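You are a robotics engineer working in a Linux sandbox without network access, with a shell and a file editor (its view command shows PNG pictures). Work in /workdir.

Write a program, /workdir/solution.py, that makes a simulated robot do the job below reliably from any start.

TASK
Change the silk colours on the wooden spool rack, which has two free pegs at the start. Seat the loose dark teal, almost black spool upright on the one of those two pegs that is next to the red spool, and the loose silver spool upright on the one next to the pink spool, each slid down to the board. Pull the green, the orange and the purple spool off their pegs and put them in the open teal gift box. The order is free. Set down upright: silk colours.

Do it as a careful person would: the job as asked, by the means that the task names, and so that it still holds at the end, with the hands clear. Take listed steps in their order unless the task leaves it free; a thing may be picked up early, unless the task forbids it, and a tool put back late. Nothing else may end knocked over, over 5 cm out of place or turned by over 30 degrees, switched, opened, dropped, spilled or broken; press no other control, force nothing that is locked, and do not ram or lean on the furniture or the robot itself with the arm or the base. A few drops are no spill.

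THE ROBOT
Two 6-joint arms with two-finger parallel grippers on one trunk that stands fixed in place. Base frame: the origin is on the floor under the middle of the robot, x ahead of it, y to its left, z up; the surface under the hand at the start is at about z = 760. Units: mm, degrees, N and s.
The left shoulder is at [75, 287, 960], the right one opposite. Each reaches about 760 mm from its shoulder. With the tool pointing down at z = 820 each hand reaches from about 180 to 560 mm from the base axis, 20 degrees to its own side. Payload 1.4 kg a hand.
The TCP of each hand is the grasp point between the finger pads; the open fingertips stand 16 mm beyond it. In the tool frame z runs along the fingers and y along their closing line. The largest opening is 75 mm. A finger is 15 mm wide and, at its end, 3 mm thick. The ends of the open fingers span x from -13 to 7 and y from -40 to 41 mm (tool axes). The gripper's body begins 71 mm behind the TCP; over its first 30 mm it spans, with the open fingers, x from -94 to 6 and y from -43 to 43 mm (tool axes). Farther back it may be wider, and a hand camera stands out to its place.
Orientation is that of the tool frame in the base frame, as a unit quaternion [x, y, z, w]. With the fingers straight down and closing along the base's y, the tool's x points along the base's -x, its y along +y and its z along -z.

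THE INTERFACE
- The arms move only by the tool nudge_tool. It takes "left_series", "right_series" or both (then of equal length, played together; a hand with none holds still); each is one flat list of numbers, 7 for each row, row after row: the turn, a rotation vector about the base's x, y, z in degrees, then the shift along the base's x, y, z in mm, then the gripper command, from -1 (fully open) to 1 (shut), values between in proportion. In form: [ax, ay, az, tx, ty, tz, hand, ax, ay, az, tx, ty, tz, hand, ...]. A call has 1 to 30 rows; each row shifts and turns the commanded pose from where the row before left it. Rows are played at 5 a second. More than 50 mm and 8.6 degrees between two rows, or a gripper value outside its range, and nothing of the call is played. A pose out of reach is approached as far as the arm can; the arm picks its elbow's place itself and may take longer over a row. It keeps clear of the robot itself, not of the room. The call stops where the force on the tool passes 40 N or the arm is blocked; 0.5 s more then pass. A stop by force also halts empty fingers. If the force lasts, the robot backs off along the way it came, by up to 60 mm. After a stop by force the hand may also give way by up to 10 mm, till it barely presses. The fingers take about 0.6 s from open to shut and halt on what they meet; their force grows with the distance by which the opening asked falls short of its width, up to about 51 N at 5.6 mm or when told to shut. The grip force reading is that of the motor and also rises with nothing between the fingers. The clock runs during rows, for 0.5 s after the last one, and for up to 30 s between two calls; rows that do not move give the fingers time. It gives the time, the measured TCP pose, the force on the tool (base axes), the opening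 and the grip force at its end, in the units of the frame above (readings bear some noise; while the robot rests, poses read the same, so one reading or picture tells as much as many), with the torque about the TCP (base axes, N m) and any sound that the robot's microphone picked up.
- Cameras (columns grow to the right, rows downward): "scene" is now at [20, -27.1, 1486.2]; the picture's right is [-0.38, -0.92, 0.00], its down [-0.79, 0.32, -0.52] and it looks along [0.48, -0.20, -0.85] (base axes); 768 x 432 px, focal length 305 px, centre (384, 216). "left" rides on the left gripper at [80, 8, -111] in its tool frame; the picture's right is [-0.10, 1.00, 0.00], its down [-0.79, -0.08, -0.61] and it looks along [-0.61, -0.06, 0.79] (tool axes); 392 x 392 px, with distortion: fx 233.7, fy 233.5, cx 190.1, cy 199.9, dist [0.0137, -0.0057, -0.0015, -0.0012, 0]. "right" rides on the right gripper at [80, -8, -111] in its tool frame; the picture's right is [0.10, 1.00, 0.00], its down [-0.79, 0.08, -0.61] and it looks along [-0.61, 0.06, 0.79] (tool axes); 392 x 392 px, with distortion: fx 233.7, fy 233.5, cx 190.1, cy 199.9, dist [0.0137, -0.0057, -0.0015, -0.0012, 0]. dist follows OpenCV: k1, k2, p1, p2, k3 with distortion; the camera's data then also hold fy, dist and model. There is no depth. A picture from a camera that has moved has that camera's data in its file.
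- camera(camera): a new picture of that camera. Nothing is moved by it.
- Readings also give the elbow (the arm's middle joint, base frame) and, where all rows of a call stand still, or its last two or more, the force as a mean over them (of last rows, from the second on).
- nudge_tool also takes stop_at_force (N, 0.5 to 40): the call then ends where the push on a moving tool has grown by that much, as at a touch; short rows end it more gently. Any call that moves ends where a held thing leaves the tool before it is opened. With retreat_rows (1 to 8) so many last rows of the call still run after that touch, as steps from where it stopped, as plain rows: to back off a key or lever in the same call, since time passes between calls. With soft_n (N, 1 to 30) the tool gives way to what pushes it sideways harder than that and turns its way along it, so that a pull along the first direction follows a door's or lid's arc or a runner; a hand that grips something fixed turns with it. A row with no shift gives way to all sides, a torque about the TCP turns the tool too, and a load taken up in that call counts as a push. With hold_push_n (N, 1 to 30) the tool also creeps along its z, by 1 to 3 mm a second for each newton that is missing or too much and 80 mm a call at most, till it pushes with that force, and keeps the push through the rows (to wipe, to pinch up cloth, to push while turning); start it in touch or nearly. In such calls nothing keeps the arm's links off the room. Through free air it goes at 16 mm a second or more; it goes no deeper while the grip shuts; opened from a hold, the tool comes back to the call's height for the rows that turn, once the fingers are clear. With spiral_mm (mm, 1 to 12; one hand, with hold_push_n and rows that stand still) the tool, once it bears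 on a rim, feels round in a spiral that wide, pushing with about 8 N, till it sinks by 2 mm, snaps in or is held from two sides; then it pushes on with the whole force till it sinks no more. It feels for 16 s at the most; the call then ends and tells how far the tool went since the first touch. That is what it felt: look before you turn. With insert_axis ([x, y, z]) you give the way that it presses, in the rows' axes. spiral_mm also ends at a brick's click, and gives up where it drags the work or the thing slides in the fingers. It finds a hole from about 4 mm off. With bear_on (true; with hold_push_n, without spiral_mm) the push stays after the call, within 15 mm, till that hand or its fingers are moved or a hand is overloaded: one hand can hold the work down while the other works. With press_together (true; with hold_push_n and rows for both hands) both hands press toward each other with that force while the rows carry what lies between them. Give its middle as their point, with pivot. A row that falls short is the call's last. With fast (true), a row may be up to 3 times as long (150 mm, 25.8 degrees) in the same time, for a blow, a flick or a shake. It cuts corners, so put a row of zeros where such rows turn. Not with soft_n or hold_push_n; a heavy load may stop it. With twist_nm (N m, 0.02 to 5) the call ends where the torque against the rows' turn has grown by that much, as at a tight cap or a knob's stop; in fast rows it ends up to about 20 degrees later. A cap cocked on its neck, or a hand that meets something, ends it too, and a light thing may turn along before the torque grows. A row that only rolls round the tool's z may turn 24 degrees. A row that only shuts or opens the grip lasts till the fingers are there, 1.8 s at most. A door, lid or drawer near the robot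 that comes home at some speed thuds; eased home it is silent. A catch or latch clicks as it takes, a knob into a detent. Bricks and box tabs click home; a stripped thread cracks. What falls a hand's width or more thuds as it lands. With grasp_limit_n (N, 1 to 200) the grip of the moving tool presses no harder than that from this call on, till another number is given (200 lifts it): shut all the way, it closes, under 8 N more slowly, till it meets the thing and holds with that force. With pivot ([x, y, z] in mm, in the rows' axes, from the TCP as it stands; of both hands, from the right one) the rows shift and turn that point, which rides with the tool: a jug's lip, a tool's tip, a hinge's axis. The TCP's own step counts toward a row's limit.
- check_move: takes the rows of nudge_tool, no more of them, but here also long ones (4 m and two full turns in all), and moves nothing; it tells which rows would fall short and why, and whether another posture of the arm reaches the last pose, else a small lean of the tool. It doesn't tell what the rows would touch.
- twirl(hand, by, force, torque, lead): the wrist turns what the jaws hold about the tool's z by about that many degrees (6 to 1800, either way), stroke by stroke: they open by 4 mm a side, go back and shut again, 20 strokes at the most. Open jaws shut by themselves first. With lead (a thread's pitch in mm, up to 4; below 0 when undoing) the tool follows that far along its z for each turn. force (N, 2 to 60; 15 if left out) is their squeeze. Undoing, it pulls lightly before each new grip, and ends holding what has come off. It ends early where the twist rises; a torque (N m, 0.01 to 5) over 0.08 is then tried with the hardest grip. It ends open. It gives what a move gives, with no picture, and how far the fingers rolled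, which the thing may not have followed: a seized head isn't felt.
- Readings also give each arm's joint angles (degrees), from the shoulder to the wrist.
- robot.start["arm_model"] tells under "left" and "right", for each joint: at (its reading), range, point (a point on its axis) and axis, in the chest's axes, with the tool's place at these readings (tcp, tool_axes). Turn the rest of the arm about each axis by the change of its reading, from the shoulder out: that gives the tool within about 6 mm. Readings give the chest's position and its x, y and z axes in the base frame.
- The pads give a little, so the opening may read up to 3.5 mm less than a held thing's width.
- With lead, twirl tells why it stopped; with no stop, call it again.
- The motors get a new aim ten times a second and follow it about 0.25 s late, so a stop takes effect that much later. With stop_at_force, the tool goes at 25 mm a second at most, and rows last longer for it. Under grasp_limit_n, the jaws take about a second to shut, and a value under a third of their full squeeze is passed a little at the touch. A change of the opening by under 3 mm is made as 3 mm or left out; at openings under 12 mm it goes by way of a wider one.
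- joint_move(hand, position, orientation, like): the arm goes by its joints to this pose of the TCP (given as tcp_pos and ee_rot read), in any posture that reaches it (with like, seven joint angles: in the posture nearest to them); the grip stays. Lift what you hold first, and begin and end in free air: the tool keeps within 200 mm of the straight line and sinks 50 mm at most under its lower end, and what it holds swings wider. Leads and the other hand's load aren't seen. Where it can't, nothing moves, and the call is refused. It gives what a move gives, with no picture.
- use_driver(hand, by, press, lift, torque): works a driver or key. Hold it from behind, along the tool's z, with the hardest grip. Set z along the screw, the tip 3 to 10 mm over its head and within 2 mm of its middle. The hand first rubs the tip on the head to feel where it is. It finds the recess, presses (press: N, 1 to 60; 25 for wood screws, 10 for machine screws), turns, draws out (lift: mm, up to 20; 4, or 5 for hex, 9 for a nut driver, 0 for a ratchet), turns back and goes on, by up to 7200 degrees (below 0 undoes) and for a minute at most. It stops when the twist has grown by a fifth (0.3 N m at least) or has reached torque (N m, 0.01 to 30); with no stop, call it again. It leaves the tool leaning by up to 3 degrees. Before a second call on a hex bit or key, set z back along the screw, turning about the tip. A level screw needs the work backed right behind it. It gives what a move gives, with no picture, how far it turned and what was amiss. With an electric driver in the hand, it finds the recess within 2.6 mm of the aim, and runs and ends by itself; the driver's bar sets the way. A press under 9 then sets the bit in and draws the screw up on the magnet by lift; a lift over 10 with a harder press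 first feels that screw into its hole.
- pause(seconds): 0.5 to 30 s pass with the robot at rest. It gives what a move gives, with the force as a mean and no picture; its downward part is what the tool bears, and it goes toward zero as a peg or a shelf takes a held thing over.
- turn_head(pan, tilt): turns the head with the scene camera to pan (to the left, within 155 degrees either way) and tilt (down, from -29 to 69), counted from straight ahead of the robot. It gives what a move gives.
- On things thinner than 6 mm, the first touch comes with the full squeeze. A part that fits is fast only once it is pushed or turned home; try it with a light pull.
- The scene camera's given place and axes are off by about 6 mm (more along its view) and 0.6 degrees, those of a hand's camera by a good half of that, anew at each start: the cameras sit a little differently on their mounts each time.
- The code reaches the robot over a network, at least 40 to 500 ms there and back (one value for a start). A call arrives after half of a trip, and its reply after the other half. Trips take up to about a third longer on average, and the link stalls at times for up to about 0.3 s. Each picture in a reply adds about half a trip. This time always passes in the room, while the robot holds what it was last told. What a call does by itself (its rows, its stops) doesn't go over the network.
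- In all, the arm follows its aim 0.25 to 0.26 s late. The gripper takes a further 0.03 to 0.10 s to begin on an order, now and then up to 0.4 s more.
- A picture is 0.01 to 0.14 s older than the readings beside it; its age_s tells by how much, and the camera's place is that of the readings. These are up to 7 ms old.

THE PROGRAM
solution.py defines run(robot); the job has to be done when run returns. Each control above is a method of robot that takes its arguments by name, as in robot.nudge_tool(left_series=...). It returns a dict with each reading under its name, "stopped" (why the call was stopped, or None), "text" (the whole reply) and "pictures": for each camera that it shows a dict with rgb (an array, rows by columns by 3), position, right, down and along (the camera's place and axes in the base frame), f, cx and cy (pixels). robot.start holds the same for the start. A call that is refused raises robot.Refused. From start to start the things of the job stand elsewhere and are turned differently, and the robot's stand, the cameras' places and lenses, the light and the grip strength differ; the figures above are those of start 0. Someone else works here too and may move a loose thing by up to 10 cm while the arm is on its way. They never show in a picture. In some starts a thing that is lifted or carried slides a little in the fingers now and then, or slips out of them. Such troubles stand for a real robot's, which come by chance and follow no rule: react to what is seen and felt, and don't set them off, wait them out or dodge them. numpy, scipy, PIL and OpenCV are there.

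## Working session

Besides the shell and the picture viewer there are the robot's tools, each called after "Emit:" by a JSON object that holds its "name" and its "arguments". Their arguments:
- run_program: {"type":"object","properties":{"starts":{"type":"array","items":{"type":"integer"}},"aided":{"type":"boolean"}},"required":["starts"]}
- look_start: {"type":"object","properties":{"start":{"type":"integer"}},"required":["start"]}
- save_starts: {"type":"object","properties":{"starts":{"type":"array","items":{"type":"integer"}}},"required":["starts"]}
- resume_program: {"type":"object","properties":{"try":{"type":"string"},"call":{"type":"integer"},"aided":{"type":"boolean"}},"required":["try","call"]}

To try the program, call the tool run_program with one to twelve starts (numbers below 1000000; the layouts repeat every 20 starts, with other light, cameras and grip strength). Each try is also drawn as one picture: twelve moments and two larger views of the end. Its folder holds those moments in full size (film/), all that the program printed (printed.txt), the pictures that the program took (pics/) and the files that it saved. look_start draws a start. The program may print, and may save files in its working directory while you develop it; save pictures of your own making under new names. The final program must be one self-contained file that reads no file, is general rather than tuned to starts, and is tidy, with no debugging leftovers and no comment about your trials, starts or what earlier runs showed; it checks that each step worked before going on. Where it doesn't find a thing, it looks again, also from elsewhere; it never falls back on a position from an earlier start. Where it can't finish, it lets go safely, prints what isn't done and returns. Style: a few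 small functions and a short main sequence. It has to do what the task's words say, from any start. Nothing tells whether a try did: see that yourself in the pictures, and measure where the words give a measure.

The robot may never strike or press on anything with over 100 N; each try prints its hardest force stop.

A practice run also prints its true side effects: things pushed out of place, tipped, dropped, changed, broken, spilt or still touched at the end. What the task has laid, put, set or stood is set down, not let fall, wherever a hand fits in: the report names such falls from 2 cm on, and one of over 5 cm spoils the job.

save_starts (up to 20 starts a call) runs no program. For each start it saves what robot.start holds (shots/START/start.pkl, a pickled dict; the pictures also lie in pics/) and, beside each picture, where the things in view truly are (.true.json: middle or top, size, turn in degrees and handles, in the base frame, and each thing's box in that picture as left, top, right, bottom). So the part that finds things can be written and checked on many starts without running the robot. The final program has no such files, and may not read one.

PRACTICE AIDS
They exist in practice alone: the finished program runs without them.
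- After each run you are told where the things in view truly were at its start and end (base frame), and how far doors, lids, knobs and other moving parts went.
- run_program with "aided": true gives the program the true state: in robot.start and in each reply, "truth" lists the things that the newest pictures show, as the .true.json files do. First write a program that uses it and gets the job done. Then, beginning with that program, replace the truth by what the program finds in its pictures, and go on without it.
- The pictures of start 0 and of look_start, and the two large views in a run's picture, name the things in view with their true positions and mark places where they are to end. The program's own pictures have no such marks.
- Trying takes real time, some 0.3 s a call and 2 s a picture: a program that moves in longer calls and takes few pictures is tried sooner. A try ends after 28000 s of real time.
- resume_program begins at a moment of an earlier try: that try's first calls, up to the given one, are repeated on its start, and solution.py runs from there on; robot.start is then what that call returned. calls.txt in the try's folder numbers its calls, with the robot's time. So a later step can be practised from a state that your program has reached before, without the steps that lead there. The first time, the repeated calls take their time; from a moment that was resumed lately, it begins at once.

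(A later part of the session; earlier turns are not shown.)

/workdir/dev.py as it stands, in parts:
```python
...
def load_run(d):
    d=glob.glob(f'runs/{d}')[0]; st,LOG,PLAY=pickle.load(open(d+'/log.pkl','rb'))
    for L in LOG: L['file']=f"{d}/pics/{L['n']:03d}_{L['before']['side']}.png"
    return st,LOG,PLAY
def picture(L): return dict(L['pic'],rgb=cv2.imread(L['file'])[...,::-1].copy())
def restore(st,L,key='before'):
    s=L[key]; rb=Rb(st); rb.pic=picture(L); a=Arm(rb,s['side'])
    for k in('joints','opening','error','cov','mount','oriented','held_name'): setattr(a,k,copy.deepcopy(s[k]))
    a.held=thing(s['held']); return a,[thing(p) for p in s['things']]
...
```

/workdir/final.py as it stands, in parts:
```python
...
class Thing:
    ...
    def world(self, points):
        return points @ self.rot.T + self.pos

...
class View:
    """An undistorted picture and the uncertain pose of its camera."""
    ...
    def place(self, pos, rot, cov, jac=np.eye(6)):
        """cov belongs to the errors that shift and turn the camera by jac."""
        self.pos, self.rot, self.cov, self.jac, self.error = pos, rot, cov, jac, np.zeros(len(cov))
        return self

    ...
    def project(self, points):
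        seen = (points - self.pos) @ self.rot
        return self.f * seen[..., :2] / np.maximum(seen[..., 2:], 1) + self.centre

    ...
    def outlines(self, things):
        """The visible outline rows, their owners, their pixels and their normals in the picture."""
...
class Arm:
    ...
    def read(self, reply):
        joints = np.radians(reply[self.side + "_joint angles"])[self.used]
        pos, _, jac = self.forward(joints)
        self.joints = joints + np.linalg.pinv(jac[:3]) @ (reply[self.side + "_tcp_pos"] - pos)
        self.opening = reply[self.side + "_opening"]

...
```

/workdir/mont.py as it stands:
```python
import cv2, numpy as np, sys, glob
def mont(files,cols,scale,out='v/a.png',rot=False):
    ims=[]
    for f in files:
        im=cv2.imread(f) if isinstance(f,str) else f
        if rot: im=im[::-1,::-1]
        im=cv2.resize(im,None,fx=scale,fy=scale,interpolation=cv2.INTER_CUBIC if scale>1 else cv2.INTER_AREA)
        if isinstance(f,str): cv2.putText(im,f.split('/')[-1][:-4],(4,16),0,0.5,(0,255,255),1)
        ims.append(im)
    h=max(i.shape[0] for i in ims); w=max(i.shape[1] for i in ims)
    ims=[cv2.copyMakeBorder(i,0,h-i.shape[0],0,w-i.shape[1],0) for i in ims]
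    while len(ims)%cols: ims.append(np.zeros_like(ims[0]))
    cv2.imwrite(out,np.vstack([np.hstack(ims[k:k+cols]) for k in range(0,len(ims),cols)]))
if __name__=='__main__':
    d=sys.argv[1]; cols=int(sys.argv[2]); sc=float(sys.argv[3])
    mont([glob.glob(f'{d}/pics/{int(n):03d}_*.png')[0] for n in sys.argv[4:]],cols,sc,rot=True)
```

```bash
cd /workdir && cat src/g_task.py src/z_debug.py
```

```text
# The job.

SEATS = {"teal": "red", "silver": "pink"}  # each loose spool and the neighbour of its peg
GIFTS = ("green", "orange", "purple")
HEAD_POSES = [(0, 56), (18, 52), (-18, 60)]
SEEN = 0.5  # share of an outline that must fit


class Bench:
    """The arms and all that is known about the things in front of them."""

    def __init__(self, robot):
        self.robot, self.arms = robot, [Arm(robot, "left"), Arm(robot, "right")]
        self.board = self.box = self.box_home = self.bare = None
        self.pegs, self.spools, self.site_of, self.boxed = [], {}, {}, []

    def things(self, but=None):
        return [t for t in (self.board, self.box, *self.pegs, *self.spools.values()) if t is not but]

    def seated(self, name):
        return name in self.spools and np.linalg.norm(self.spools[name].pos - self.pegs[self.site_of[name]].pos) < 7

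    def undone(self):
        return [name for name in SEATS if not self.seated(name)] + [name for name in GIFTS if name not in self.boxed]

    # Looking

    def survey(self):
        """Find everything anew with the head camera, from other head poses if need be."""
        for arm in self.arms:
            arm.park()
        for pan, tilt in HEAD_POSES:
            self.robot.turn_head(pan=pan, tilt=tilt)
            picture = self.robot.camera(camera="scene")["pictures"]["scene"]
            view = View(picture).place(*camera_pose(picture), np.zeros((6, 6)))
            try:
                self.survey_rack(view)
                self.survey_table(view)
            except Trouble as trouble:
                print("Looking again, since", trouble)
                continue
            if all(name in self.spools or self.holder(name) for name in (*SEATS, *GIFTS)):
                return
        if self.bare is None:
            raise Trouble("the rack and the box were not found")

    def holder(self, name):
        return next((arm for arm in self.arms if arm.held and arm.held_name == name), None)

    def survey_rack(self, view):
        hue, saturation, value = cv2.split(cv2.cvtColor(view.rgb / 255, cv2.COLOR_RGB2HSV))
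        board = find_block(view, Board, (np.abs(hue - 37) < 15) & (np.abs(saturation - 0.5) < 0.25) & (value > 0.3))
        align(board, self.board or board, 2)
        if not self.board or np.abs(board.cloud() - self.board.cloud()).max() > 8:
            self.board, self.pegs = Board(board.pos, board.rot), [Peg(pos) for pos in board.world(SITES)]
            for arm in self.arms:
                arm.forget()
        spools = [Spool(peg.pos, doubt=[1.8, 1.8, 0, 0, 0, 0, 1]) for peg in self.pegs]
        view.place(view.pos, view.rot, np.diag([6, 6, 8, 0.01, 0.01, 0.01]) ** 2)
        fits = view.match([self.board] + spools)
        view.cov[:] = 0
        view.rgb *= np.float32(LIT_WOOD / np.percentile(sample(view.rgb, view.project(self.board.cloud()[1::2])), 75, axis=0))
        colours = np.array([thread_colour(view, spool) for spool in spools])
        ground = np.minimum(unlike(colours, COLOURS["wood"], 1), unlike(colours, table_colour(view, self.board), 0))
        emptiness = 1.1 - np.array([fits.get(spool, 0) for spool in spools]) - ground.clip(0, 0.7)
        self.site_of = self.site_of or name_sites(colours, emptiness)
        names = {site: name for name, site in self.site_of.items()}
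        self.spools = {name: self.spools[name] for name in self.boxed}
        self.spools.update({names.get(k, k): spool for k, spool in enumerate(spools) if emptiness[k] < 0})

    def survey_table(self, view):
        box = find_block(view, Box, cv2.cvtColor(view.rgb / 255, cv2.COLOR_RGB2HSV)[..., 1] < 0.3)
        align(box, self.box or box, 4)
        box.cov = np.diag([3, 3, 0, 0, 0, 0.03, 0]) ** 2
        for name in self.boxed:
            self.spools[name].pos = box.world(self.box.local(self.spools[name].pos))
        self.box, self.box_home = box, self.box_home
        view.cover(self.board.cloud(), 1)
        view.cover(box.cloud(), 1)
        for name in (*SEATS, *GIFTS):
            if name not in self.spools and not self.holder(name) and (spool := find_spool(view, name, self.board.pos)):
                spool.cov = np.diag([3, 3, 0, 0, 0, 0, 1]) ** 2.0
                self.spools[name] = spool
        self.bare = free_table(view, self.board, box)

    def check(self, arm, target):
        """Look with the hand camera and make sure that the target is where it is thought to be."""
        fits = arm.look(self.things())
        if np.median(list(fits.values())) < SEEN:
            arm.forget()
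            raise Trouble("the hand camera shows something else than expected")
        if fits.get(target, 1) < SEEN:
            raise Trouble(f"the {type(target).__name__.lower()} is not where it was")
        return target in fits

    def call_in(self, arm):
        """Park the other arm, and let this one take its bearings from the rack if it has none."""
        for other in self.arms:
            if other is not arm:
                other.park()
        if not arm.oriented:
            heading = arm.bearing(self.board.pos)
            reach = min(np.linalg.norm(self.board.pos[:2] - arm.points[0, :2]) - 105, 540)
            arm.move(np.r_[arm.points[0, :2], 0] + ring(reach, 950, heading)[0], leaning(heading, np.radians(30)))
            self.check(arm, self.board)

    # Handling

    def approach(self, arm, aim, target, heights):
        """Come down on the pose aim(), which follows the estimates, lining up at each of these heights above it."""
        pos, rot = aim()
        arm.rise()
        arm.settle(np.r_[pos[:2], TRAVEL], rot, within=4)
        for height in heights:
            for _ in range(3):
                self.check(arm, target)
                pos, rot = aim()
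                miss = np.linalg.norm((pos - arm.pose()[0])[:2])
                arm.settle(np.r_[pos[:2], arm.pose()[0][2]], rot)
                if miss < 2.5:
                    break
            arm.glide(pos + height * UP, rot, 14)
            short = -arm.settle(pos + height * UP, rot, within=1 if height else 1.5, tries=3 if height else 1)[2]
            if short > 10:
                raise Trouble("the hand's way down is blocked")

    def take(self, arm, name, tilt, heading):
        spool = self.spools[name]
        self.call_in(arm)
        arm.set_opening(2 * spool.radius + TAKE_PLAY)
        self.approach(arm, lambda: tool_pose(grasp_at(tilt, 0), spool.pos, heading), spool, (50, 25, 0))
        self.check(arm, spool)
        arm.set_opening(0, grasp_limit_n=GRIP)
        if abs(arm.opening + 1.5 - 2 * spool.radius) > 5:
            raise Trouble(f"the fingers missed the {name} spool")
        pos, rot = arm.pose()
        held = Spool((spool.pos - pos) @ rot * [1, 0, 1], rot.T @ turn(heading * UP))
        held.radius, arm.held, arm.held_name = spool.radius, held, name
        del self.spools[name]
        arm.glide(pos + 55 * UP, rot, 8)
        arm.rise()

    def put(self, arm, base, foot, heading):
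        """Stand the held spool on foot, which belongs to base: a peg, the box or, for the table, the board."""
        name, spot = arm.held_name, base.local(foot)
        heights = {Peg: (72, 56, 25, 0), Box: (80, 45, 18, 0), Board: (40, 12, 0)}[type(base)]
        self.approach(arm, lambda: tool_pose(arm.held, base.world(spot) - UP, heading), base, heights)
        pos, rot = arm.pose()
        spool = Spool(np.r_[(pos + rot @ arm.held.pos)[:2], foot[2]], doubt=[2, 2, 0, 0, 0, 0, 0.2])
        spool.radius, arm.held, self.spools[name] = arm.held.radius, None, spool
        arm.set_opening(2 * spool.radius + RELEASE_PLAY)
        arm.glide(pos + 30 * UP, rot, 8)
        arm.rise()
        if base is self.box:
            self.boxed.append(name)
        self.check(arm, spool)

    def spot_for(self, name, arm, grasp, things):
        """Room, foot and heading for the spool at its goal."""
        if name in SEATS:
            peg = self.pegs[self.site_of[name]]
            return best_spot(arm, grasp, peg.pos[None], RELEASE_PLAY + 6, [t for t in things if t is not peg])
        return best_spot_in(self.box, arm, grasp, things, len(GIFTS) - len(self.boxed) - 1)

    def table_spots(self):
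        """Free places near the rack at which a spool can change hands."""
        feet = self.board.world(grid(np.arange(-150, 151, 30), [-130, -110, 110, 130], [0]))
        return feet[(read_map(self.bare, feet) > 30) & (np.min([t.gap(feet + 10 * UP) for t in self.things()], 0) > 45)]

    def carry(self, name):
        """Take the spool to its goal, or to a place on the table from where it can be taken there."""
        if arm := self.holder(name):
            self.call_in(arm)
            return self.put(arm, self.box if name in GIFTS else self.pegs[self.site_of[name]],
                     *self.spot_for(name, arm, arm.held, self.things())[1:])
        if name not in self.spools:
            raise Trouble(f"the {name} spool is not to be seen")
        spool, things = self.spools[name], self.things(self.spools[name])
        things = [t for t in things if np.linalg.norm(t.pos - spool.pos) > 9]
        grasps = {(arm, tilt): grasp_at(tilt, spool.radius) for arm in self.arms for tilt in TILTS}
        puts = {way: self.spot_for(name, way[0], grasp, things)[0] - 3 * abs(way[1] - 0.25) for way, grasp in grasps.items()}
        if name in GIFTS and max(puts.values()) < TIGHT and self.box_home is None:
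            return self.fetch_box()
        takes = {way: best_spot(way[0], grasp, spool.pos[None], TAKE_PLAY, things) for way, grasp in grasps.items()}
        way = max(grasps, key=lambda w: min(takes[w][0] - 4, puts[w]) + 0.1 * puts[w])
        if min(takes[way][0] - 4, puts[way]) > min(TIGHT, max(puts.values()) - 1):
            self.take(way[0], name, way[1], takes[way][2])
            self.put(way[0], self.box if name in GIFTS else self.pegs[self.site_of[name]],
                     *self.spot_for(name, way[0], way[0].held, self.things())[1:])
            return
        onward = max(puts, key=puts.get)
        feet = self.table_spots()
        feet = feet[rate_spots(onward[0], grasps[onward], feet, TAKE_PLAY, things)[1].max(0) > 8]
        if not len(feet) or puts[onward] < -8:
            raise Trouble(f"there is no way to bring the {name} spool to its place")
        rests = {way: best_spot(way[0], grasp, feet, TAKE_PLAY, things) for way, grasp in grasps.items()}
        way = max(grasps, key=lambda w: min(takes[w][0], rests[w][0]) - 3 * abs(w[1] - 0.25))
        if min(takes[way][0], rests[way][0]) < 0:
            raise Trouble(f"the {name} spool is out of reach")
        self.take(way[0], name, way[1], takes[way][2])
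        self.put(way[0], self.board, *rests[way][1:])

    def fetch_box(self):
        """Slide the box, by as little as will do, to where an arm can stand spools in it."""
        arm = min(self.arms, key=lambda a: np.linalg.norm(a.points[0] - self.box.pos))
        shifts = grid(*[np.arange(-140, 141, 10)] * 2, [0])
        shifts = shifts[np.linalg.norm((self.box.pos + shifts - arm.points[0])[:, :2], axis=1) < EASY_REACH]
        others = [t for t in self.things(self.box) if np.linalg.norm(t.pos - self.box.pos) > BOX[0] / 2]
        for shift in sorted(shifts, key=np.linalg.norm):
            swept = np.vstack([self.box.cloud() + share * shift for share in (0.3, 0.6, 1)])
            if min(t.gap(swept).min() for t in others) > 12 and read_map(self.bare, swept).min() > 0:
                self.box_home = self.box.pos
                return self.slide_box(arm, shift)
        raise Trouble("the box is out of reach and cannot be drawn nearer")

    def slide_box(self, arm, shift):
        space, grip, facing = best_pinch(self.box, arm, shift, self.things())
        if space < -3:
            raise Trouble("the box cannot be held")
        self.call_in(arm)
        arm.set_opening(PINCH_OPENING)
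        self.approach(arm, lambda: (self.box.world(grip), self.box.rot @ facing), self.box, (45, 22, 0))
        arm.set_opening(0, grasp_limit_n=GRIP)
        pos, rot = arm.pose()
        for share in np.linspace(0, 1, int(np.linalg.norm(shift) / 20) + 2)[1:]:
            arm.move(pos + share * shift + 2 * UP, rot, speed=4)
        arm.settle(pos + shift, rot, within=1.5, tries=2)
        moved = (arm.pose()[0] - pos) * [1, 1, 0]
        for thing in [self.box] + [self.spools[name] for name in self.boxed]:
            thing.pos, thing.cov = thing.pos + moved, thing.cov + 25 * np.diag(thing.drift ** 2)
        arm.set_opening(PINCH_OPENING - 8)
        arm.glide(pos + shift + 30 * UP, rot, 8)
        arm.rise()
        self.check(arm, self.box)


def name_sites(colours, emptiness):
    """The sites of the spools that the task names, and the free sites that the loose ones go to."""
    names, free = [*SEATS.values(), *GIFTS], np.flatnonzero(emptiness > 0)
    cost = np.array([unlike(colours, COLOURS[name]) for name in names])
    rows, sites = linear_sum_assignment(cost)
    if len(free) != len(SEATS) or cost[rows, sites].max() > 0.6:
        raise Trouble("the spools on the rack are not clear")
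    site_of = dict(zip(names, sites))
    apart = [np.linalg.norm(SITES[free] - SITES[site_of[neighbour]], axis=1) for neighbour in SEATS.values()]
    return site_of | dict(zip(SEATS, free[linear_sum_assignment(apart)[1]]))


GRIP, TIGHT, EASY_REACH = 25, -1.5, 620


def run(robot):
    bench = Bench(robot)
    bench.survey()
    troubles = 0
    for _ in range(14):
        if not bench.undone():
            break
        try:
            bench.carry(bench.undone()[0])
        except Trouble as trouble:
            print("Starting afresh, since", trouble); _log("TROUBLE", trouble)
            troubles += 1
            if troubles > 2:
                break
            for arm in bench.arms:
                if arm.held and arm.opening < 15:
                    arm.held = None
                if not arm.held:
                    arm.set_opening(max(arm.opening, 36))
            bench.survey()
    if bench.box_home is not None and np.linalg.norm(bench.box_home - bench.box.pos) > 25:
        bench.slide_box(bench.arms[0], bench.box_home - bench.box.pos)
    bench.survey()
    print("Not done:", bench.undone())


# ---- debug wrapper
import pickle, traceback, time
np.set_printoptions(precision=1, suppress=True, linewidth=220)
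_OUT = open('out.txt', 'w'); _LOG = []; _S = dict(n=0, clock=0, truth=None, bench=None, seen={})
def _log(*a): print(f"[{_S['n']}]", *a, file=_OUT, flush=True)
class _Robot:
    def __init__(s, r): s.r, s.start, s.Refused = r, r.start, r.Refused
    def __getattr__(s, name):
        def call(**kw):
            rep = getattr(s.r, name)(**kw); _S['n'] += 1
            if 'clock' in rep: _S['clock'] = rep['clock']; _S['rep'] = rep
            if name == 'camera':
                _S['pic'] = rep['pictures'][kw['camera']]; _S['truth'] = rep.get('truth')
                if kw['camera'] == 'scene': pickle.dump(_S['pic'], open(f"scene{_S['n']}.pkl", 'wb'))
                for t in rep.get('truth') or []:
                    if 'silk' in t['name'] or t['name'] in ('gift box', 'spool rack'): _S['seen'].setdefault(t['name'], set())
            extra = [l for l in rep['text'].split('\n') if not l.startswith(('left_', 'right_', 'clock', 'chest', 'head')) and 'joints allow' not in l] if name == 'nudge_tool' else []
            if rep.get('stopped') or extra: _log('  REPLY', rep.get('stopped'), extra)
            return rep
        return call
def _wrap(cls, name, before=None, after=None):
    f = getattr(cls, name)
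    def g(self, *a, **k):
        c = before(self, *a, **k) if before else None
        r = f(self, *a, **k)
        if after: after(self, r, c, *a, **k)
        return r
    setattr(cls, name, g)
def _nm(t):
    b = _S['bench']
    for n, s in b.spools.items():
        if s is t: return str(n)[:3]
    return 'HELD' if any(a.held is t for a in b.arms) else type(t).__name__[:3]
_match = View.match
def _m(self, things, search=False):
    r = _match(self, things, search); _S['view'] = self
    try: _S.setdefault('dots', []).append(self.outlines(things)[2])
    except Trouble: pass
    return r
View.match = _m
def _plain(t): return None if t is None else (type(t).__name__, _nm(t), {k: np.copy(v) for k, v in vars(t).items()})
def _state(arm, things):
    return dict(side=arm.side, joints=arm.joints, opening=arm.opening, error=arm.error.copy(), cov=arm.cov.copy(), mount=arm.mount, oriented=arm.oriented, held=_plain(arm.held), held_name=arm.held_name, things=[_plain(t) for t in things])
def _look0(arm, things):
    _S['dots'] = []
    return arm.pose()[0], _state(arm, things)
def _look1(arm, fits, c, things):
    v = _S['view']; im = cv2.resize(v.rgb[..., ::-1].astype(np.uint8), None, fx=2, fy=2, interpolation=cv2.INTER_CUBIC)
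    for d in _S['dots']:
        for u in d: cv2.circle(im, tuple(((u + .5) * 2 - .5).round().astype(int).tolist()), 1, (0, 255, 255), -1)
    cv2.imwrite(f"look{_S['n']:03d}.jpg", im[::-1, ::-1])
    _LOG.append(dict(n=_S['n'], before=c[1], after=_state(arm, things), truth=_S['truth'], pic={k: x for k, x in _S['pic'].items() if k != 'rgb'}))
    h = f"held {arm.held.pos} {np.degrees(np.arctan2(-arm.held.rot[0,2],-arm.held.rot[2,2])):.1f} op {arm.opening}" if arm.held else ''
    _log('  look', arm.side[0], arm.pose()[0], 'd', arm.pose()[0] - c[0], ' '.join(f"{_nm(t)}{int(f*9.99)}" for t, f in fits.items() if not _nm(t).isdigit()), h)
_wrap(Arm, 'look', _look0, _look1)
_wrap(Arm, 'set_opening', None, lambda a, r, c, o, **k: _log('  opening', round(o, 1), '->', a.opening, 'force', _S['rep'][a.side + '_grasp_force'], a.pose()[0]))
_wrap(Arm, 'move', None, lambda a, r, c, p, rot, **k: print(f"[{_S['n']}]", a.side[0], p, a.pose()[0] - p, round(np.degrees(np.linalg.norm(turn_between(a.pose()[1], rot))), 1), np.array(_S['rep'][a.side + '_contact_force']), a.opening, file=_MOV, flush=True))
_PLAY = []
_wrap(Arm, 'play', lambda a, c, **k: (a.command, a.joints), lambda a, r, c, cmds, **k: _PLAY.append((_S['n'], a.side, c[0], c[1], np.array(cmds), a.joints, _S['rep'][a.side + '_contact_force'])))
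_MOV = open('moves.txt', 'w')
_wrap(Bench, '__init__', None, lambda b, r, c, *a: _S.update(bench=b))
_wrap(Bench, 'survey', None, lambda b, r, c: _log('SURVEY board', b.board.pos, 'box', b.box.pos, {n: s.pos[:2].round().tolist() for n, s in b.spools.items() if n in (*SEATS, *GIFTS)}, len(b.spools), {k: int(v) for k, v in b.site_of.items()}))
_wrap(Bench, 'take', lambda b, arm, name, tilt, heading: _log('TAKE', arm.side, name, round(np.degrees(tilt)), round(np.degrees(heading)), b.spools[name].pos, 't', _S['clock']))
_wrap(Bench, 'put', lambda b, arm, base, foot, heading: _log('PUT', type(base).__name__, foot, base.local(foot), round(np.degrees(heading)), 't', _S['clock']))
_wrap(Bench, 'slide_box', lambda b, arm, shift: _log('SLIDE', shift))
_wrap(Bench, 'spot_for', None, lambda b, r, c, name, arm, grasp, things: grasp is arm.held and _log('  room', round(float(r[0]), 1)))
_run = run
def run(robot):
    t = time.process_time()
    try: _run(_Robot(robot))
    except Exception:
        tb = traceback.format_exc(); _log('\n'.join(l for l in tb.split('\n') if l.startswith('  File') and not l.endswith(' g') or not l.startswith(' '))); print('CRASH', tb[-100:])
    pickle.dump(({k: v for k, v in robot.start.items()}, _LOG, _PLAY), open('log.pkl', 'wb'))
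    _log('END clock', _S['clock'], 'cpu', time.process_time() - t)
```

```bash
cd /workdir && cat dev.py t14.py lk.py kin.py; ls runs; ls runs/008_start1 | head -50; ls runs/008_start1/pics | head -20; head -30 runs/008_start1/calls.txt
```

```text
import pickle,time,glob,copy,json,os
exec(open('final.py').read())
from mont import mont
import kin
np.set_printoptions(precision=2,suppress=True,linewidth=200)
def thing(p):
    if p is None: return None
    t=object.__new__(globals()[p[0]]); t.__dict__.update({k:(float(v) if v.ndim==0 else v.copy()) for k,v in p[2].items()}); t.name=p[1]; return t
class Rb:
    def __init__(s,st): s.start=st
    def camera(s,camera): return dict(pictures={camera:s.pic})
def load_run(d):
    d=glob.glob(f'runs/{d}')[0]; st,LOG,PLAY=pickle.load(open(d+'/log.pkl','rb'))
    for L in LOG: L['file']=f"{d}/pics/{L['n']:03d}_{L['before']['side']}.png"
    return st,LOG,PLAY
def picture(L): return dict(L['pic'],rgb=cv2.imread(L['file'])[...,::-1].copy())
def restore(st,L,key='before'):
    s=L[key]; rb=Rb(st); rb.pic=picture(L); a=Arm(rb,s['side'])
    for k in('joints','opening','error','cov','mount','oriented','held_name'): setattr(a,k,copy.deepcopy(s[k]))
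    a.held=thing(s['held']); return a,[thing(p) for p in s['things']]
def hand_view(a,L):
    view=View(picture(L)).place(*a.mount)
    for cloud in (*Fingers(a.opening).clouds(), grid([-80, 8], [-70, 70], [-71, -95])): view.cover(cloud)
    if a.held: view.cover(a.held.cloud(),6)
    pos,rot=a.pose(); return view.place(pos+rot@a.mount[0],rot@a.mount[1],np.diag([4,4,4,.02,.02,.02])**2)
def overlay(view,things,k=2):
    im=cv2.resize(view.rgb[...,::-1].astype(np.uint8),None,fx=k,fy=k,interpolation=cv2.INTER_CUBIC)
    for u in view.outlines(things)[2]: cv2.circle(im,tuple(((u+.5)*k-.5).round().astype(int).tolist()),1,(0,255,255),-1)
    return im[::-1,::-1].copy()
exec(open('dev.py').read())
import sys
GAM=float(sys.argv[1])
K={}; rowsJ=[]
def kid(n): return K.setdefault(n,len(K))
data=[]
for s in(1,3,7,12,13,16):
    st,LOG,_=load_run(f'008_start{s}'); th=kin.truth(s); rk=[t for t in th if t['name']=='spool rack'][0]
    for L in LOG:
        if s==3 and L['n']>60: break
        a,W=restore(st,L,'after'); b=W[0]
        tr=L['truth']+[t for t in th if t['name']=='silk thread spool' and False]
        off=np.r_[b.pos[:2]-rk['centre'][:2],0]; Rz=b.rot@turn(np.radians(rk['yaw'])*UP).T
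        if Rz[0,0]<0: Rz=Rz@turn(np.pi*UP)
        T=lambda p:b.pos+Rz@(np.array(p)-np.r_[rk['centre'][:2],760])
        for t in W:
            if isinstance(t,Spool):
                c=[x for x in L['truth'] if 'silk' in x['name'] and np.linalg.norm(T(x['centre'])-t.pos-28.5*UP)<9]
                if c: t.pos[:2]=T(c[0]['centre'])[:2]; t.radius=c[0]['size'][0]/2; t.cov=np.diag([.4,.4,0,0,0,0,.15])**2
                else: t.cov=np.diag([1.5,1.5,0,0,0,0,.7])**2
            if isinstance(t,Box):
                c=[x for x in L['truth'] if x['name']=='gift box']
                if c: t.pos[:2]=T(c[0]['centre'])[:2]; t.cov=np.diag([.6,.6,0,0,0,.01,0])**2
        prior=[t.cov.copy() for t in W]
        v=hand_view(a,L); v.rgb=np.float32(255*(v.rgb/255)**GAM) if GAM!=1 else v.rgb
        try: f=v.match(W)
        except Trouble: continue
        if len(f)<4 or np.median(list(f.values()))<.7: continue
        rows,owner,px,nor=v.outlines(W); o,sg=v.nearest_edges(px,nor,2); S=v.slopes(W,rows,owner,nor)
        root=block_diag(np.diag([10,10,10,.05,.05,.05]),*[np.sqrt(np.diag(np.diag(c))) for c in prior]); pull=-S[:,:3]
        pol=np.tanh(3*np.log((sample(v.rgb,px+2*nor).mean(1)+10)/(sample(v.rgb,px-2*nor).mean(1)+10)))
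        G=np.zeros((len(px),60))
        for i,(r,k) in enumerate(zip(rows,owner)):
            t=W[k]; p=t.local(r[0]); eye=t.local(v.pos); out=t.rot@unit(p*[1,1,0])
            if isinstance(t,Spool):
                if abs(r[1][2])>.9: G[i,kid('flank_r'+('_lo' if p[2]<28 else '_hi'))]=pull[i]@out
                else:
                    n='top' if p[2]>56 else 'collar' if p[2]>50 else 'foot'; G[i,kid(n+'_z')]=pull[i,2]; G[i,kid(n+'_r')]=pull[i]@out
            elif isinstance(t,Peg): G[i,kid('peg_r')]=pull[i]@out
            else:
                n=type(t).__name__; ax=int(abs(p[0])/t.size[0]<abs(p[1])/t.size[1]); e=np.eye(3)[ax]*np.sign(p[ax]); near=eye@e>t.size[ax]/2
                if abs(r[1][2])>.9: G[i,kid(n+'_vert')]=pull[i]@(t.rot@np.sign(p*[1,1,0]))
                else:
                    n+=('_low' if p[2]<1 else '_near' if near else '_far'); G[i,kid(n+'_z')]=pull[i,2]; G[i,kid(n+'_r'+(str(ax) if n[2]=='a' else ''))]=pull[i]@(t.rot@e)
            G[i,kid(f'pol{s}{a.side[0]}')]=pol[i]
        data.append((S@root,G,o,np.minimum(sg/.08,1)**2))
print(len(data)); g=np.zeros(60); res=[d[2] for d in data]
for it in range(6):
    H=np.eye(60)/4; b=np.zeros(60); keep=[]
    for (S,G,o,w0),r in zip(data,res):
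        w=w0/(1+(r/(1 if it<2 else .6))**2)/.5**2; A=np.linalg.inv(S.T@(S*w[:,None])+np.eye(S.shape[1])); P=A@(S.T*w); GW=G.T*w-(G.T*w)@S@P
        H+=GW@G; b+=GW@o; keep.append(P)
    g=np.linalg.solve(H,b); res=[o-G@g-S@(P@(o-G@g)) for (S,G,o,_),P in zip(data,keep)]
sd=np.sqrt(np.diag(np.linalg.inv(H))); R=np.concatenate(res); GG=np.vstack([d[1] for d in data])
print('mad',np.median(np.abs(R))); print('; '.join(f'{n} {g[k]:.2f}({sd[k]:.2f}) m{np.median(np.abs(R[GG[:,k]!=0])):.2f}' for n,k in sorted(K.items())))
import sys,glob
from mont import mont
d=sys.argv[1]; d=glob.glob(f'runs/{d}*')[0] if not d.startswith('runs') else d
mont([f'{d}/look{int(n):03d}.jpg' for n in sys.argv[4:]],int(sys.argv[2]),float(sys.argv[3]))
import numpy as np, pickle, json
from scipy.spatial.transform import Rotation as Rot
J=[0,1,3,4,5,6]
class Arm:
    def __init__(s,start,side):
        m=start['arm_model'][side]
        C=np.array(start['chest axes']).T; o=np.array(start['chest position'])
        s.q0=np.radians(np.array(m['at'])[J]); s.lim=np.radians(np.array(m['range'])[J])
        s.pt=np.array(m['point'])[J]@C.T+o; s.ax=np.array(m['axis'])[J]@C.T
        s.ax/=np.linalg.norm(s.ax,axis=1)[:,None]
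        s.p0=C@np.array(m['tcp'])+o; s.R0=Rot.from_matrix(C@np.array(m['tool_axes']).T).as_matrix()
    def fk(s,q,jac=False):
        Rs=Rot.from_rotvec(s.ax*(q-s.q0)[:,None]).as_matrix()
        R=np.eye(3); t=np.zeros(3); A=[];P=[]
        for i in range(6):
            A.append(R@s.ax[i]); P.append(R@s.pt[i]+t)
            t=t+R@(s.pt[i]-Rs[i]@s.pt[i]); R=R@Rs[i]
        p=R@s.p0+t; R=R@s.R0
        if not jac: return p,R
        A=np.array(A);P=np.array(P)
        return p,R,np.vstack([np.cross(A,p-P).T,A.T]),P
    def ik(s,p,R,q=None,it=60):
        q=s.q0.copy() if q is None else q.copy()
        for _ in range(it):
            p1,R1,Jm,_=s.fk(q,True)
            e=np.r_[p-p1,200*Rot.from_matrix(R@R1.T).as_rotvec()]
            if np.linalg.norm(e)<0.05: break
            Jm[3:]*=200
            d=np.linalg.solve(Jm.T@Jm+100*np.eye(6),Jm.T@e)
            d*=min(1,0.4/np.abs(d).max())
            q=np.clip(q+d,s.lim[:,0],s.lim[:,1]); q[2]=max(q[2],np.radians(14))
        return q,np.linalg.norm(e)
def tool(az,tilt):
    return (Rot.from_euler('z',az,degrees=True)*Rot.from_euler('y',180-tilt,degrees=True)).as_matrix()
def truth(i):
    th={}
    for c in ['scene','right','left']:
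        for t in json.load(open(f'shots/{i}/pics/000_{c}.true.json'))['things']:
            th[(t['name'],tuple(t.get('centre',t.get('top'))))]=t
    return list(th.values())
def load(i): return pickle.load(open(f'shots/{i}/start.pkl','rb'))
002_start0
003_start3
003_start7
004_start3
005_start17
006_start0
007_start0
008_start1
008_start12
008_start13
008_start16
008_start3
008_start7
calls.txt
film
film.png
log.pkl
look006.jpg
look009.jpg
look014.jpg
look020.jpg
look025.jpg
look029.jpg
look040.jpg
look043.jpg
look048.jpg
look053.jpg
look058.jpg
look068.jpg
look071.jpg
look073.jpg
look083.jpg
look087.jpg
look090.jpg
look102.jpg
look108.jpg
look111.jpg
look115.jpg
look122.jpg
look124.jpg
look128.jpg
moves.txt
out.txt
pics
printed.txt
scene106.pkl
scene120.pkl
scene132.pkl
scene4.pkl
solution.py
000_left.json
000_left.png
000_right.json
000_right.png
000_scene.json
000_scene.png
005_scene.json
005_scene.png
008_right.json
008_right.png
012_right.json
012_right.png
017_right.json
017_right.png
025_right.json
025_right.png
031_right.json
031_right.png
036_right.json
036_right.png
1 2.9 s nudge_tool
2 6.8 s nudge_tool
3 8.2 s turn_head
4 8.4 s camera
5 16.9 s nudge_tool
6 17.1 s camera
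7 19.2 s nudge_tool
8 23.5 s nudge_tool
9 23.8 s camera
10 25.1 s nudge_tool
11 26.2 s nudge_tool
12 27.3 s nudge_tool
13 28.5 s nudge_tool
14 28.7 s camera
15 30.1 s nudge_tool
16 31.8 s nudge_tool
17 33.5 s nudge_tool
18 35.4 s nudge_tool
19 37.5 s nudge_tool
20 37.8 s camera
21 39.1 s nudge_tool
22 40.2 s nudge_tool
23 41.9 s nudge_tool
24 43.6 s nudge_tool
25 43.9 s camera
26 45.2 s nudge_tool
27 47.0 s nudge_tool
28 48.7 s nudge_tool
29 48.9 s camera
30 51.1 s nudge_tool
```

```bash
cd /workdir && python3 - <<'E'
s=open('dev.py').read()
s=s.replace("""    for L in LOG: L['file']=f"{d}/pics/{L['n']:03d}_{L['before']['side']}.png"
""","""    files=sorted([f for f in glob.glob(d+'/pics/*.png') if 'scene' not in f and not os.path.basename(f).startswith('000')],key=lambda f:int(os.path.basename(f).split('_')[0]))
    cams=[int(l.split()[0]) for l in open(d+'/calls.txt') if 'camera' in l]; allf=sorted([f for f in glob.glob(d+'/pics/*.png') if not os.path.basename(f).startswith('000')],key=lambda f:int(os.path.basename(f).split('_')[0]))
    byn=dict(zip(cams,allf))
    for L in LOG: L['file']=byn.get(L['n']); assert L['file'] is None or L['before']['side'] in L['file']
    LOG=[L for L in LOG if L['file']]
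""")
open('dev.py','w').write(s)
E
for s in 1 3 7 12 13 16; do echo $s $(grep -c camera runs/008_start$s/calls.txt) $(ls runs/008_start$s/pics/*.png | wc -l); done; time python3 t14.py 1
```

```text
1 28 31
3 34 37
7 39 42
12 28 31
13 27 30
16 42 45
134
mad 0.16397968269668362
Board_far_r0 -0.31(0.07) m0.19; Board_far_r1 -0.31(0.04) m0.17; Board_far_z -0.35(0.53) m0.18; Board_low_r0 0.02(0.08) m0.08; Board_low_r1 -0.05(0.03) m0.20; Board_low_z 2.08(0.53) m0.19; Board_near_r0 -1.06(0.08) m0.22; Board_near_r1 0.00(0.03) m0.30; Board_near_z 0.31(0.53) m0.29; Board_vert -0.37(0.06) m0.29; Box_far_r -0.83(0.06) m0.13; Box_far_z 0.71(0.53) m0.13; Box_low_r 0.00(0.06) m0.22; Box_low_z 0.41(0.53) m0.22; Box_near_r 0.12(0.07) m0.16; Box_near_z 0.16(0.53) m0.16; Box_vert 0.03(0.02) m0.10; collar_r 0.46(0.02) m0.14; collar_z 0.37(0.53) m0.14; flank_r_hi 0.15(0.01) m0.12; flank_r_lo 0.19(0.01) m0.12; foot_r 0.15(0.02) m0.16; foot_z -0.70(0.53) m0.16; peg_r -0.09(0.01) m0.26; pol12r -0.38(0.01) m0.17; pol13r -0.27(0.01) m0.15; pol16l -0.57(0.03) m0.19; pol16r -0.36(0.01) m0.15; pol1r -0.40(0.01) m0.17; pol3l -0.27(0.02) m0.18; pol7l -0.48(0.04) m0.18; pol7r -0.34(0.01) m0.17; top_r -0.52(0.03) m0.34; top_z 0.72(0.53) m0.34
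real	0m26.492s
user	0m51.538s
sys	0m0.292s
```

```bash
cd /workdir && export OMP_NUM_THREADS=1 OPENBLAS_NUM_THREADS=1; (python3 t14.py 1.6 > /tmp/a.txt &  python3 t14.py 2.2 > /tmp/b.txt; wait); cat /tmp/a.txt /tmp/b.txt
```

```text
134
mad 0.17669463808501987
Board_far_r0 -0.40(0.07) m0.20; Board_far_r1 -0.37(0.04) m0.21; Board_far_z -0.54(0.53) m0.20; Board_low_r0 -0.17(0.08) m0.11; Board_low_r1 -0.06(0.03) m0.23; Board_low_z 1.56(0.53) m0.22; Board_near_r0 -1.08(0.08) m0.29; Board_near_r1 -0.04(0.03) m0.31; Board_near_z 0.40(0.53) m0.31; Board_vert -0.32(0.06) m0.34; Box_far_r -0.86(0.06) m0.13; Box_far_z 0.50(0.53) m0.13; Box_low_r 0.05(0.07) m0.34; Box_low_z 0.39(0.54) m0.34; Box_near_r 0.08(0.07) m0.16; Box_near_z -0.11(0.53) m0.16; Box_vert -0.00(0.03) m0.11; collar_r 0.36(0.02) m0.15; collar_z 0.23(0.53) m0.15; flank_r_hi 0.17(0.01) m0.12; flank_r_lo 0.21(0.01) m0.12; foot_r 0.13(0.02) m0.20; foot_z -0.94(0.53) m0.20; peg_r -0.06(0.01) m0.24; pol12r -0.24(0.01) m0.18; pol13r -0.17(0.01) m0.17; pol16l -0.48(0.03) m0.22; pol16r -0.23(0.01) m0.17; pol1r -0.22(0.01) m0.18; pol3l -0.21(0.02) m0.19; pol7l -0.33(0.04) m0.19; pol7r -0.22(0.01) m0.17; top_r -0.52(0.03) m0.36; top_z 0.46(0.53) m0.36
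133
mad 0.20337949198557953
Board_far_r0 -0.44(0.07) m0.21; Board_far_r1 -0.39(0.04) m0.23; Board_far_z -0.66(0.53) m0.22; Board_low_r0 -0.30(0.09) m0.17; Board_low_r1 -0.10(0.04) m0.28; Board_low_z 1.06(0.53) m0.27; Board_near_r0 -1.09(0.09) m0.33; Board_near_r1 -0.17(0.03) m0.36; Board_near_z 0.35(0.53) m0.36; Board_vert -0.28(0.06) m0.41; Box_far_r -0.94(0.06) m0.15; Box_far_z 0.40(0.53) m0.15; Box_low_r 0.11(0.08) m0.41; Box_low_z 0.18(0.54) m0.41; Box_near_r 0.10(0.07) m0.20; Box_near_z -0.17(0.53) m0.20; Box_vert -0.01(0.03) m0.12; collar_r 0.23(0.02) m0.19; collar_z 0.14(0.53) m0.19; flank_r_hi 0.18(0.01) m0.13; flank_r_lo 0.22(0.01) m0.13; foot_r 0.12(0.02) m0.27; foot_z -1.10(0.53) m0.27; peg_r -0.02(0.01) m0.24; pol12r -0.18(0.01) m0.21; pol13r -0.14(0.02) m0.18; pol16l -0.40(0.03) m0.23; pol16r -0.16(0.01) m0.20; pol1r -0.13(0.01) m0.21; pol3l -0.17(0.02) m0.20; pol7l -0.20(0.04) m0.20; pol7r -0.15(0.01) m0.20; top_r -0.36(0.03) m0.38; top_z 0.29(0.53) m0.38
```

```bash
cd /workdir && cat > t15.py <<'E'
exec(open('dev.py').read())
ims=[]
for s in (1,3,7,12,13,16):
    st,LOG,_=load_run(f'008_start{s}')
    H=[L for L in LOG if L['after']['held']]
    for L in (H[1:2]+H[-2:-1]):
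        a,W=restore(st,L,'after'); v=View(picture(L)).place(*a.mount)
        c=v.project(a.held.world(np.array([[0,0,28.]])))[0]; k=4
        im=cv2.resize(np.uint8(255*(v.rgb[...,::-1]/255)**.7),None,fx=k,fy=k,interpolation=cv2.INTER_CUBIC)
        for u in v.outlines([a.held])[2]: cv2.circle(im,tuple(((u+.5)*k-.5).round().astype(int).tolist()),1,(0,255,255),-1)
        x,y=(c*k).astype(int); ims.append(im[y-230:y+230,x-140:x+140][::-1,::-1])
ims=ims[:10]
cv2.imwrite('v/a.png',np.vstack([np.hstack(ims[:5]),np.hstack(ims[5:10])]))
E
python3 t15.py
```

```text
(no output)
```

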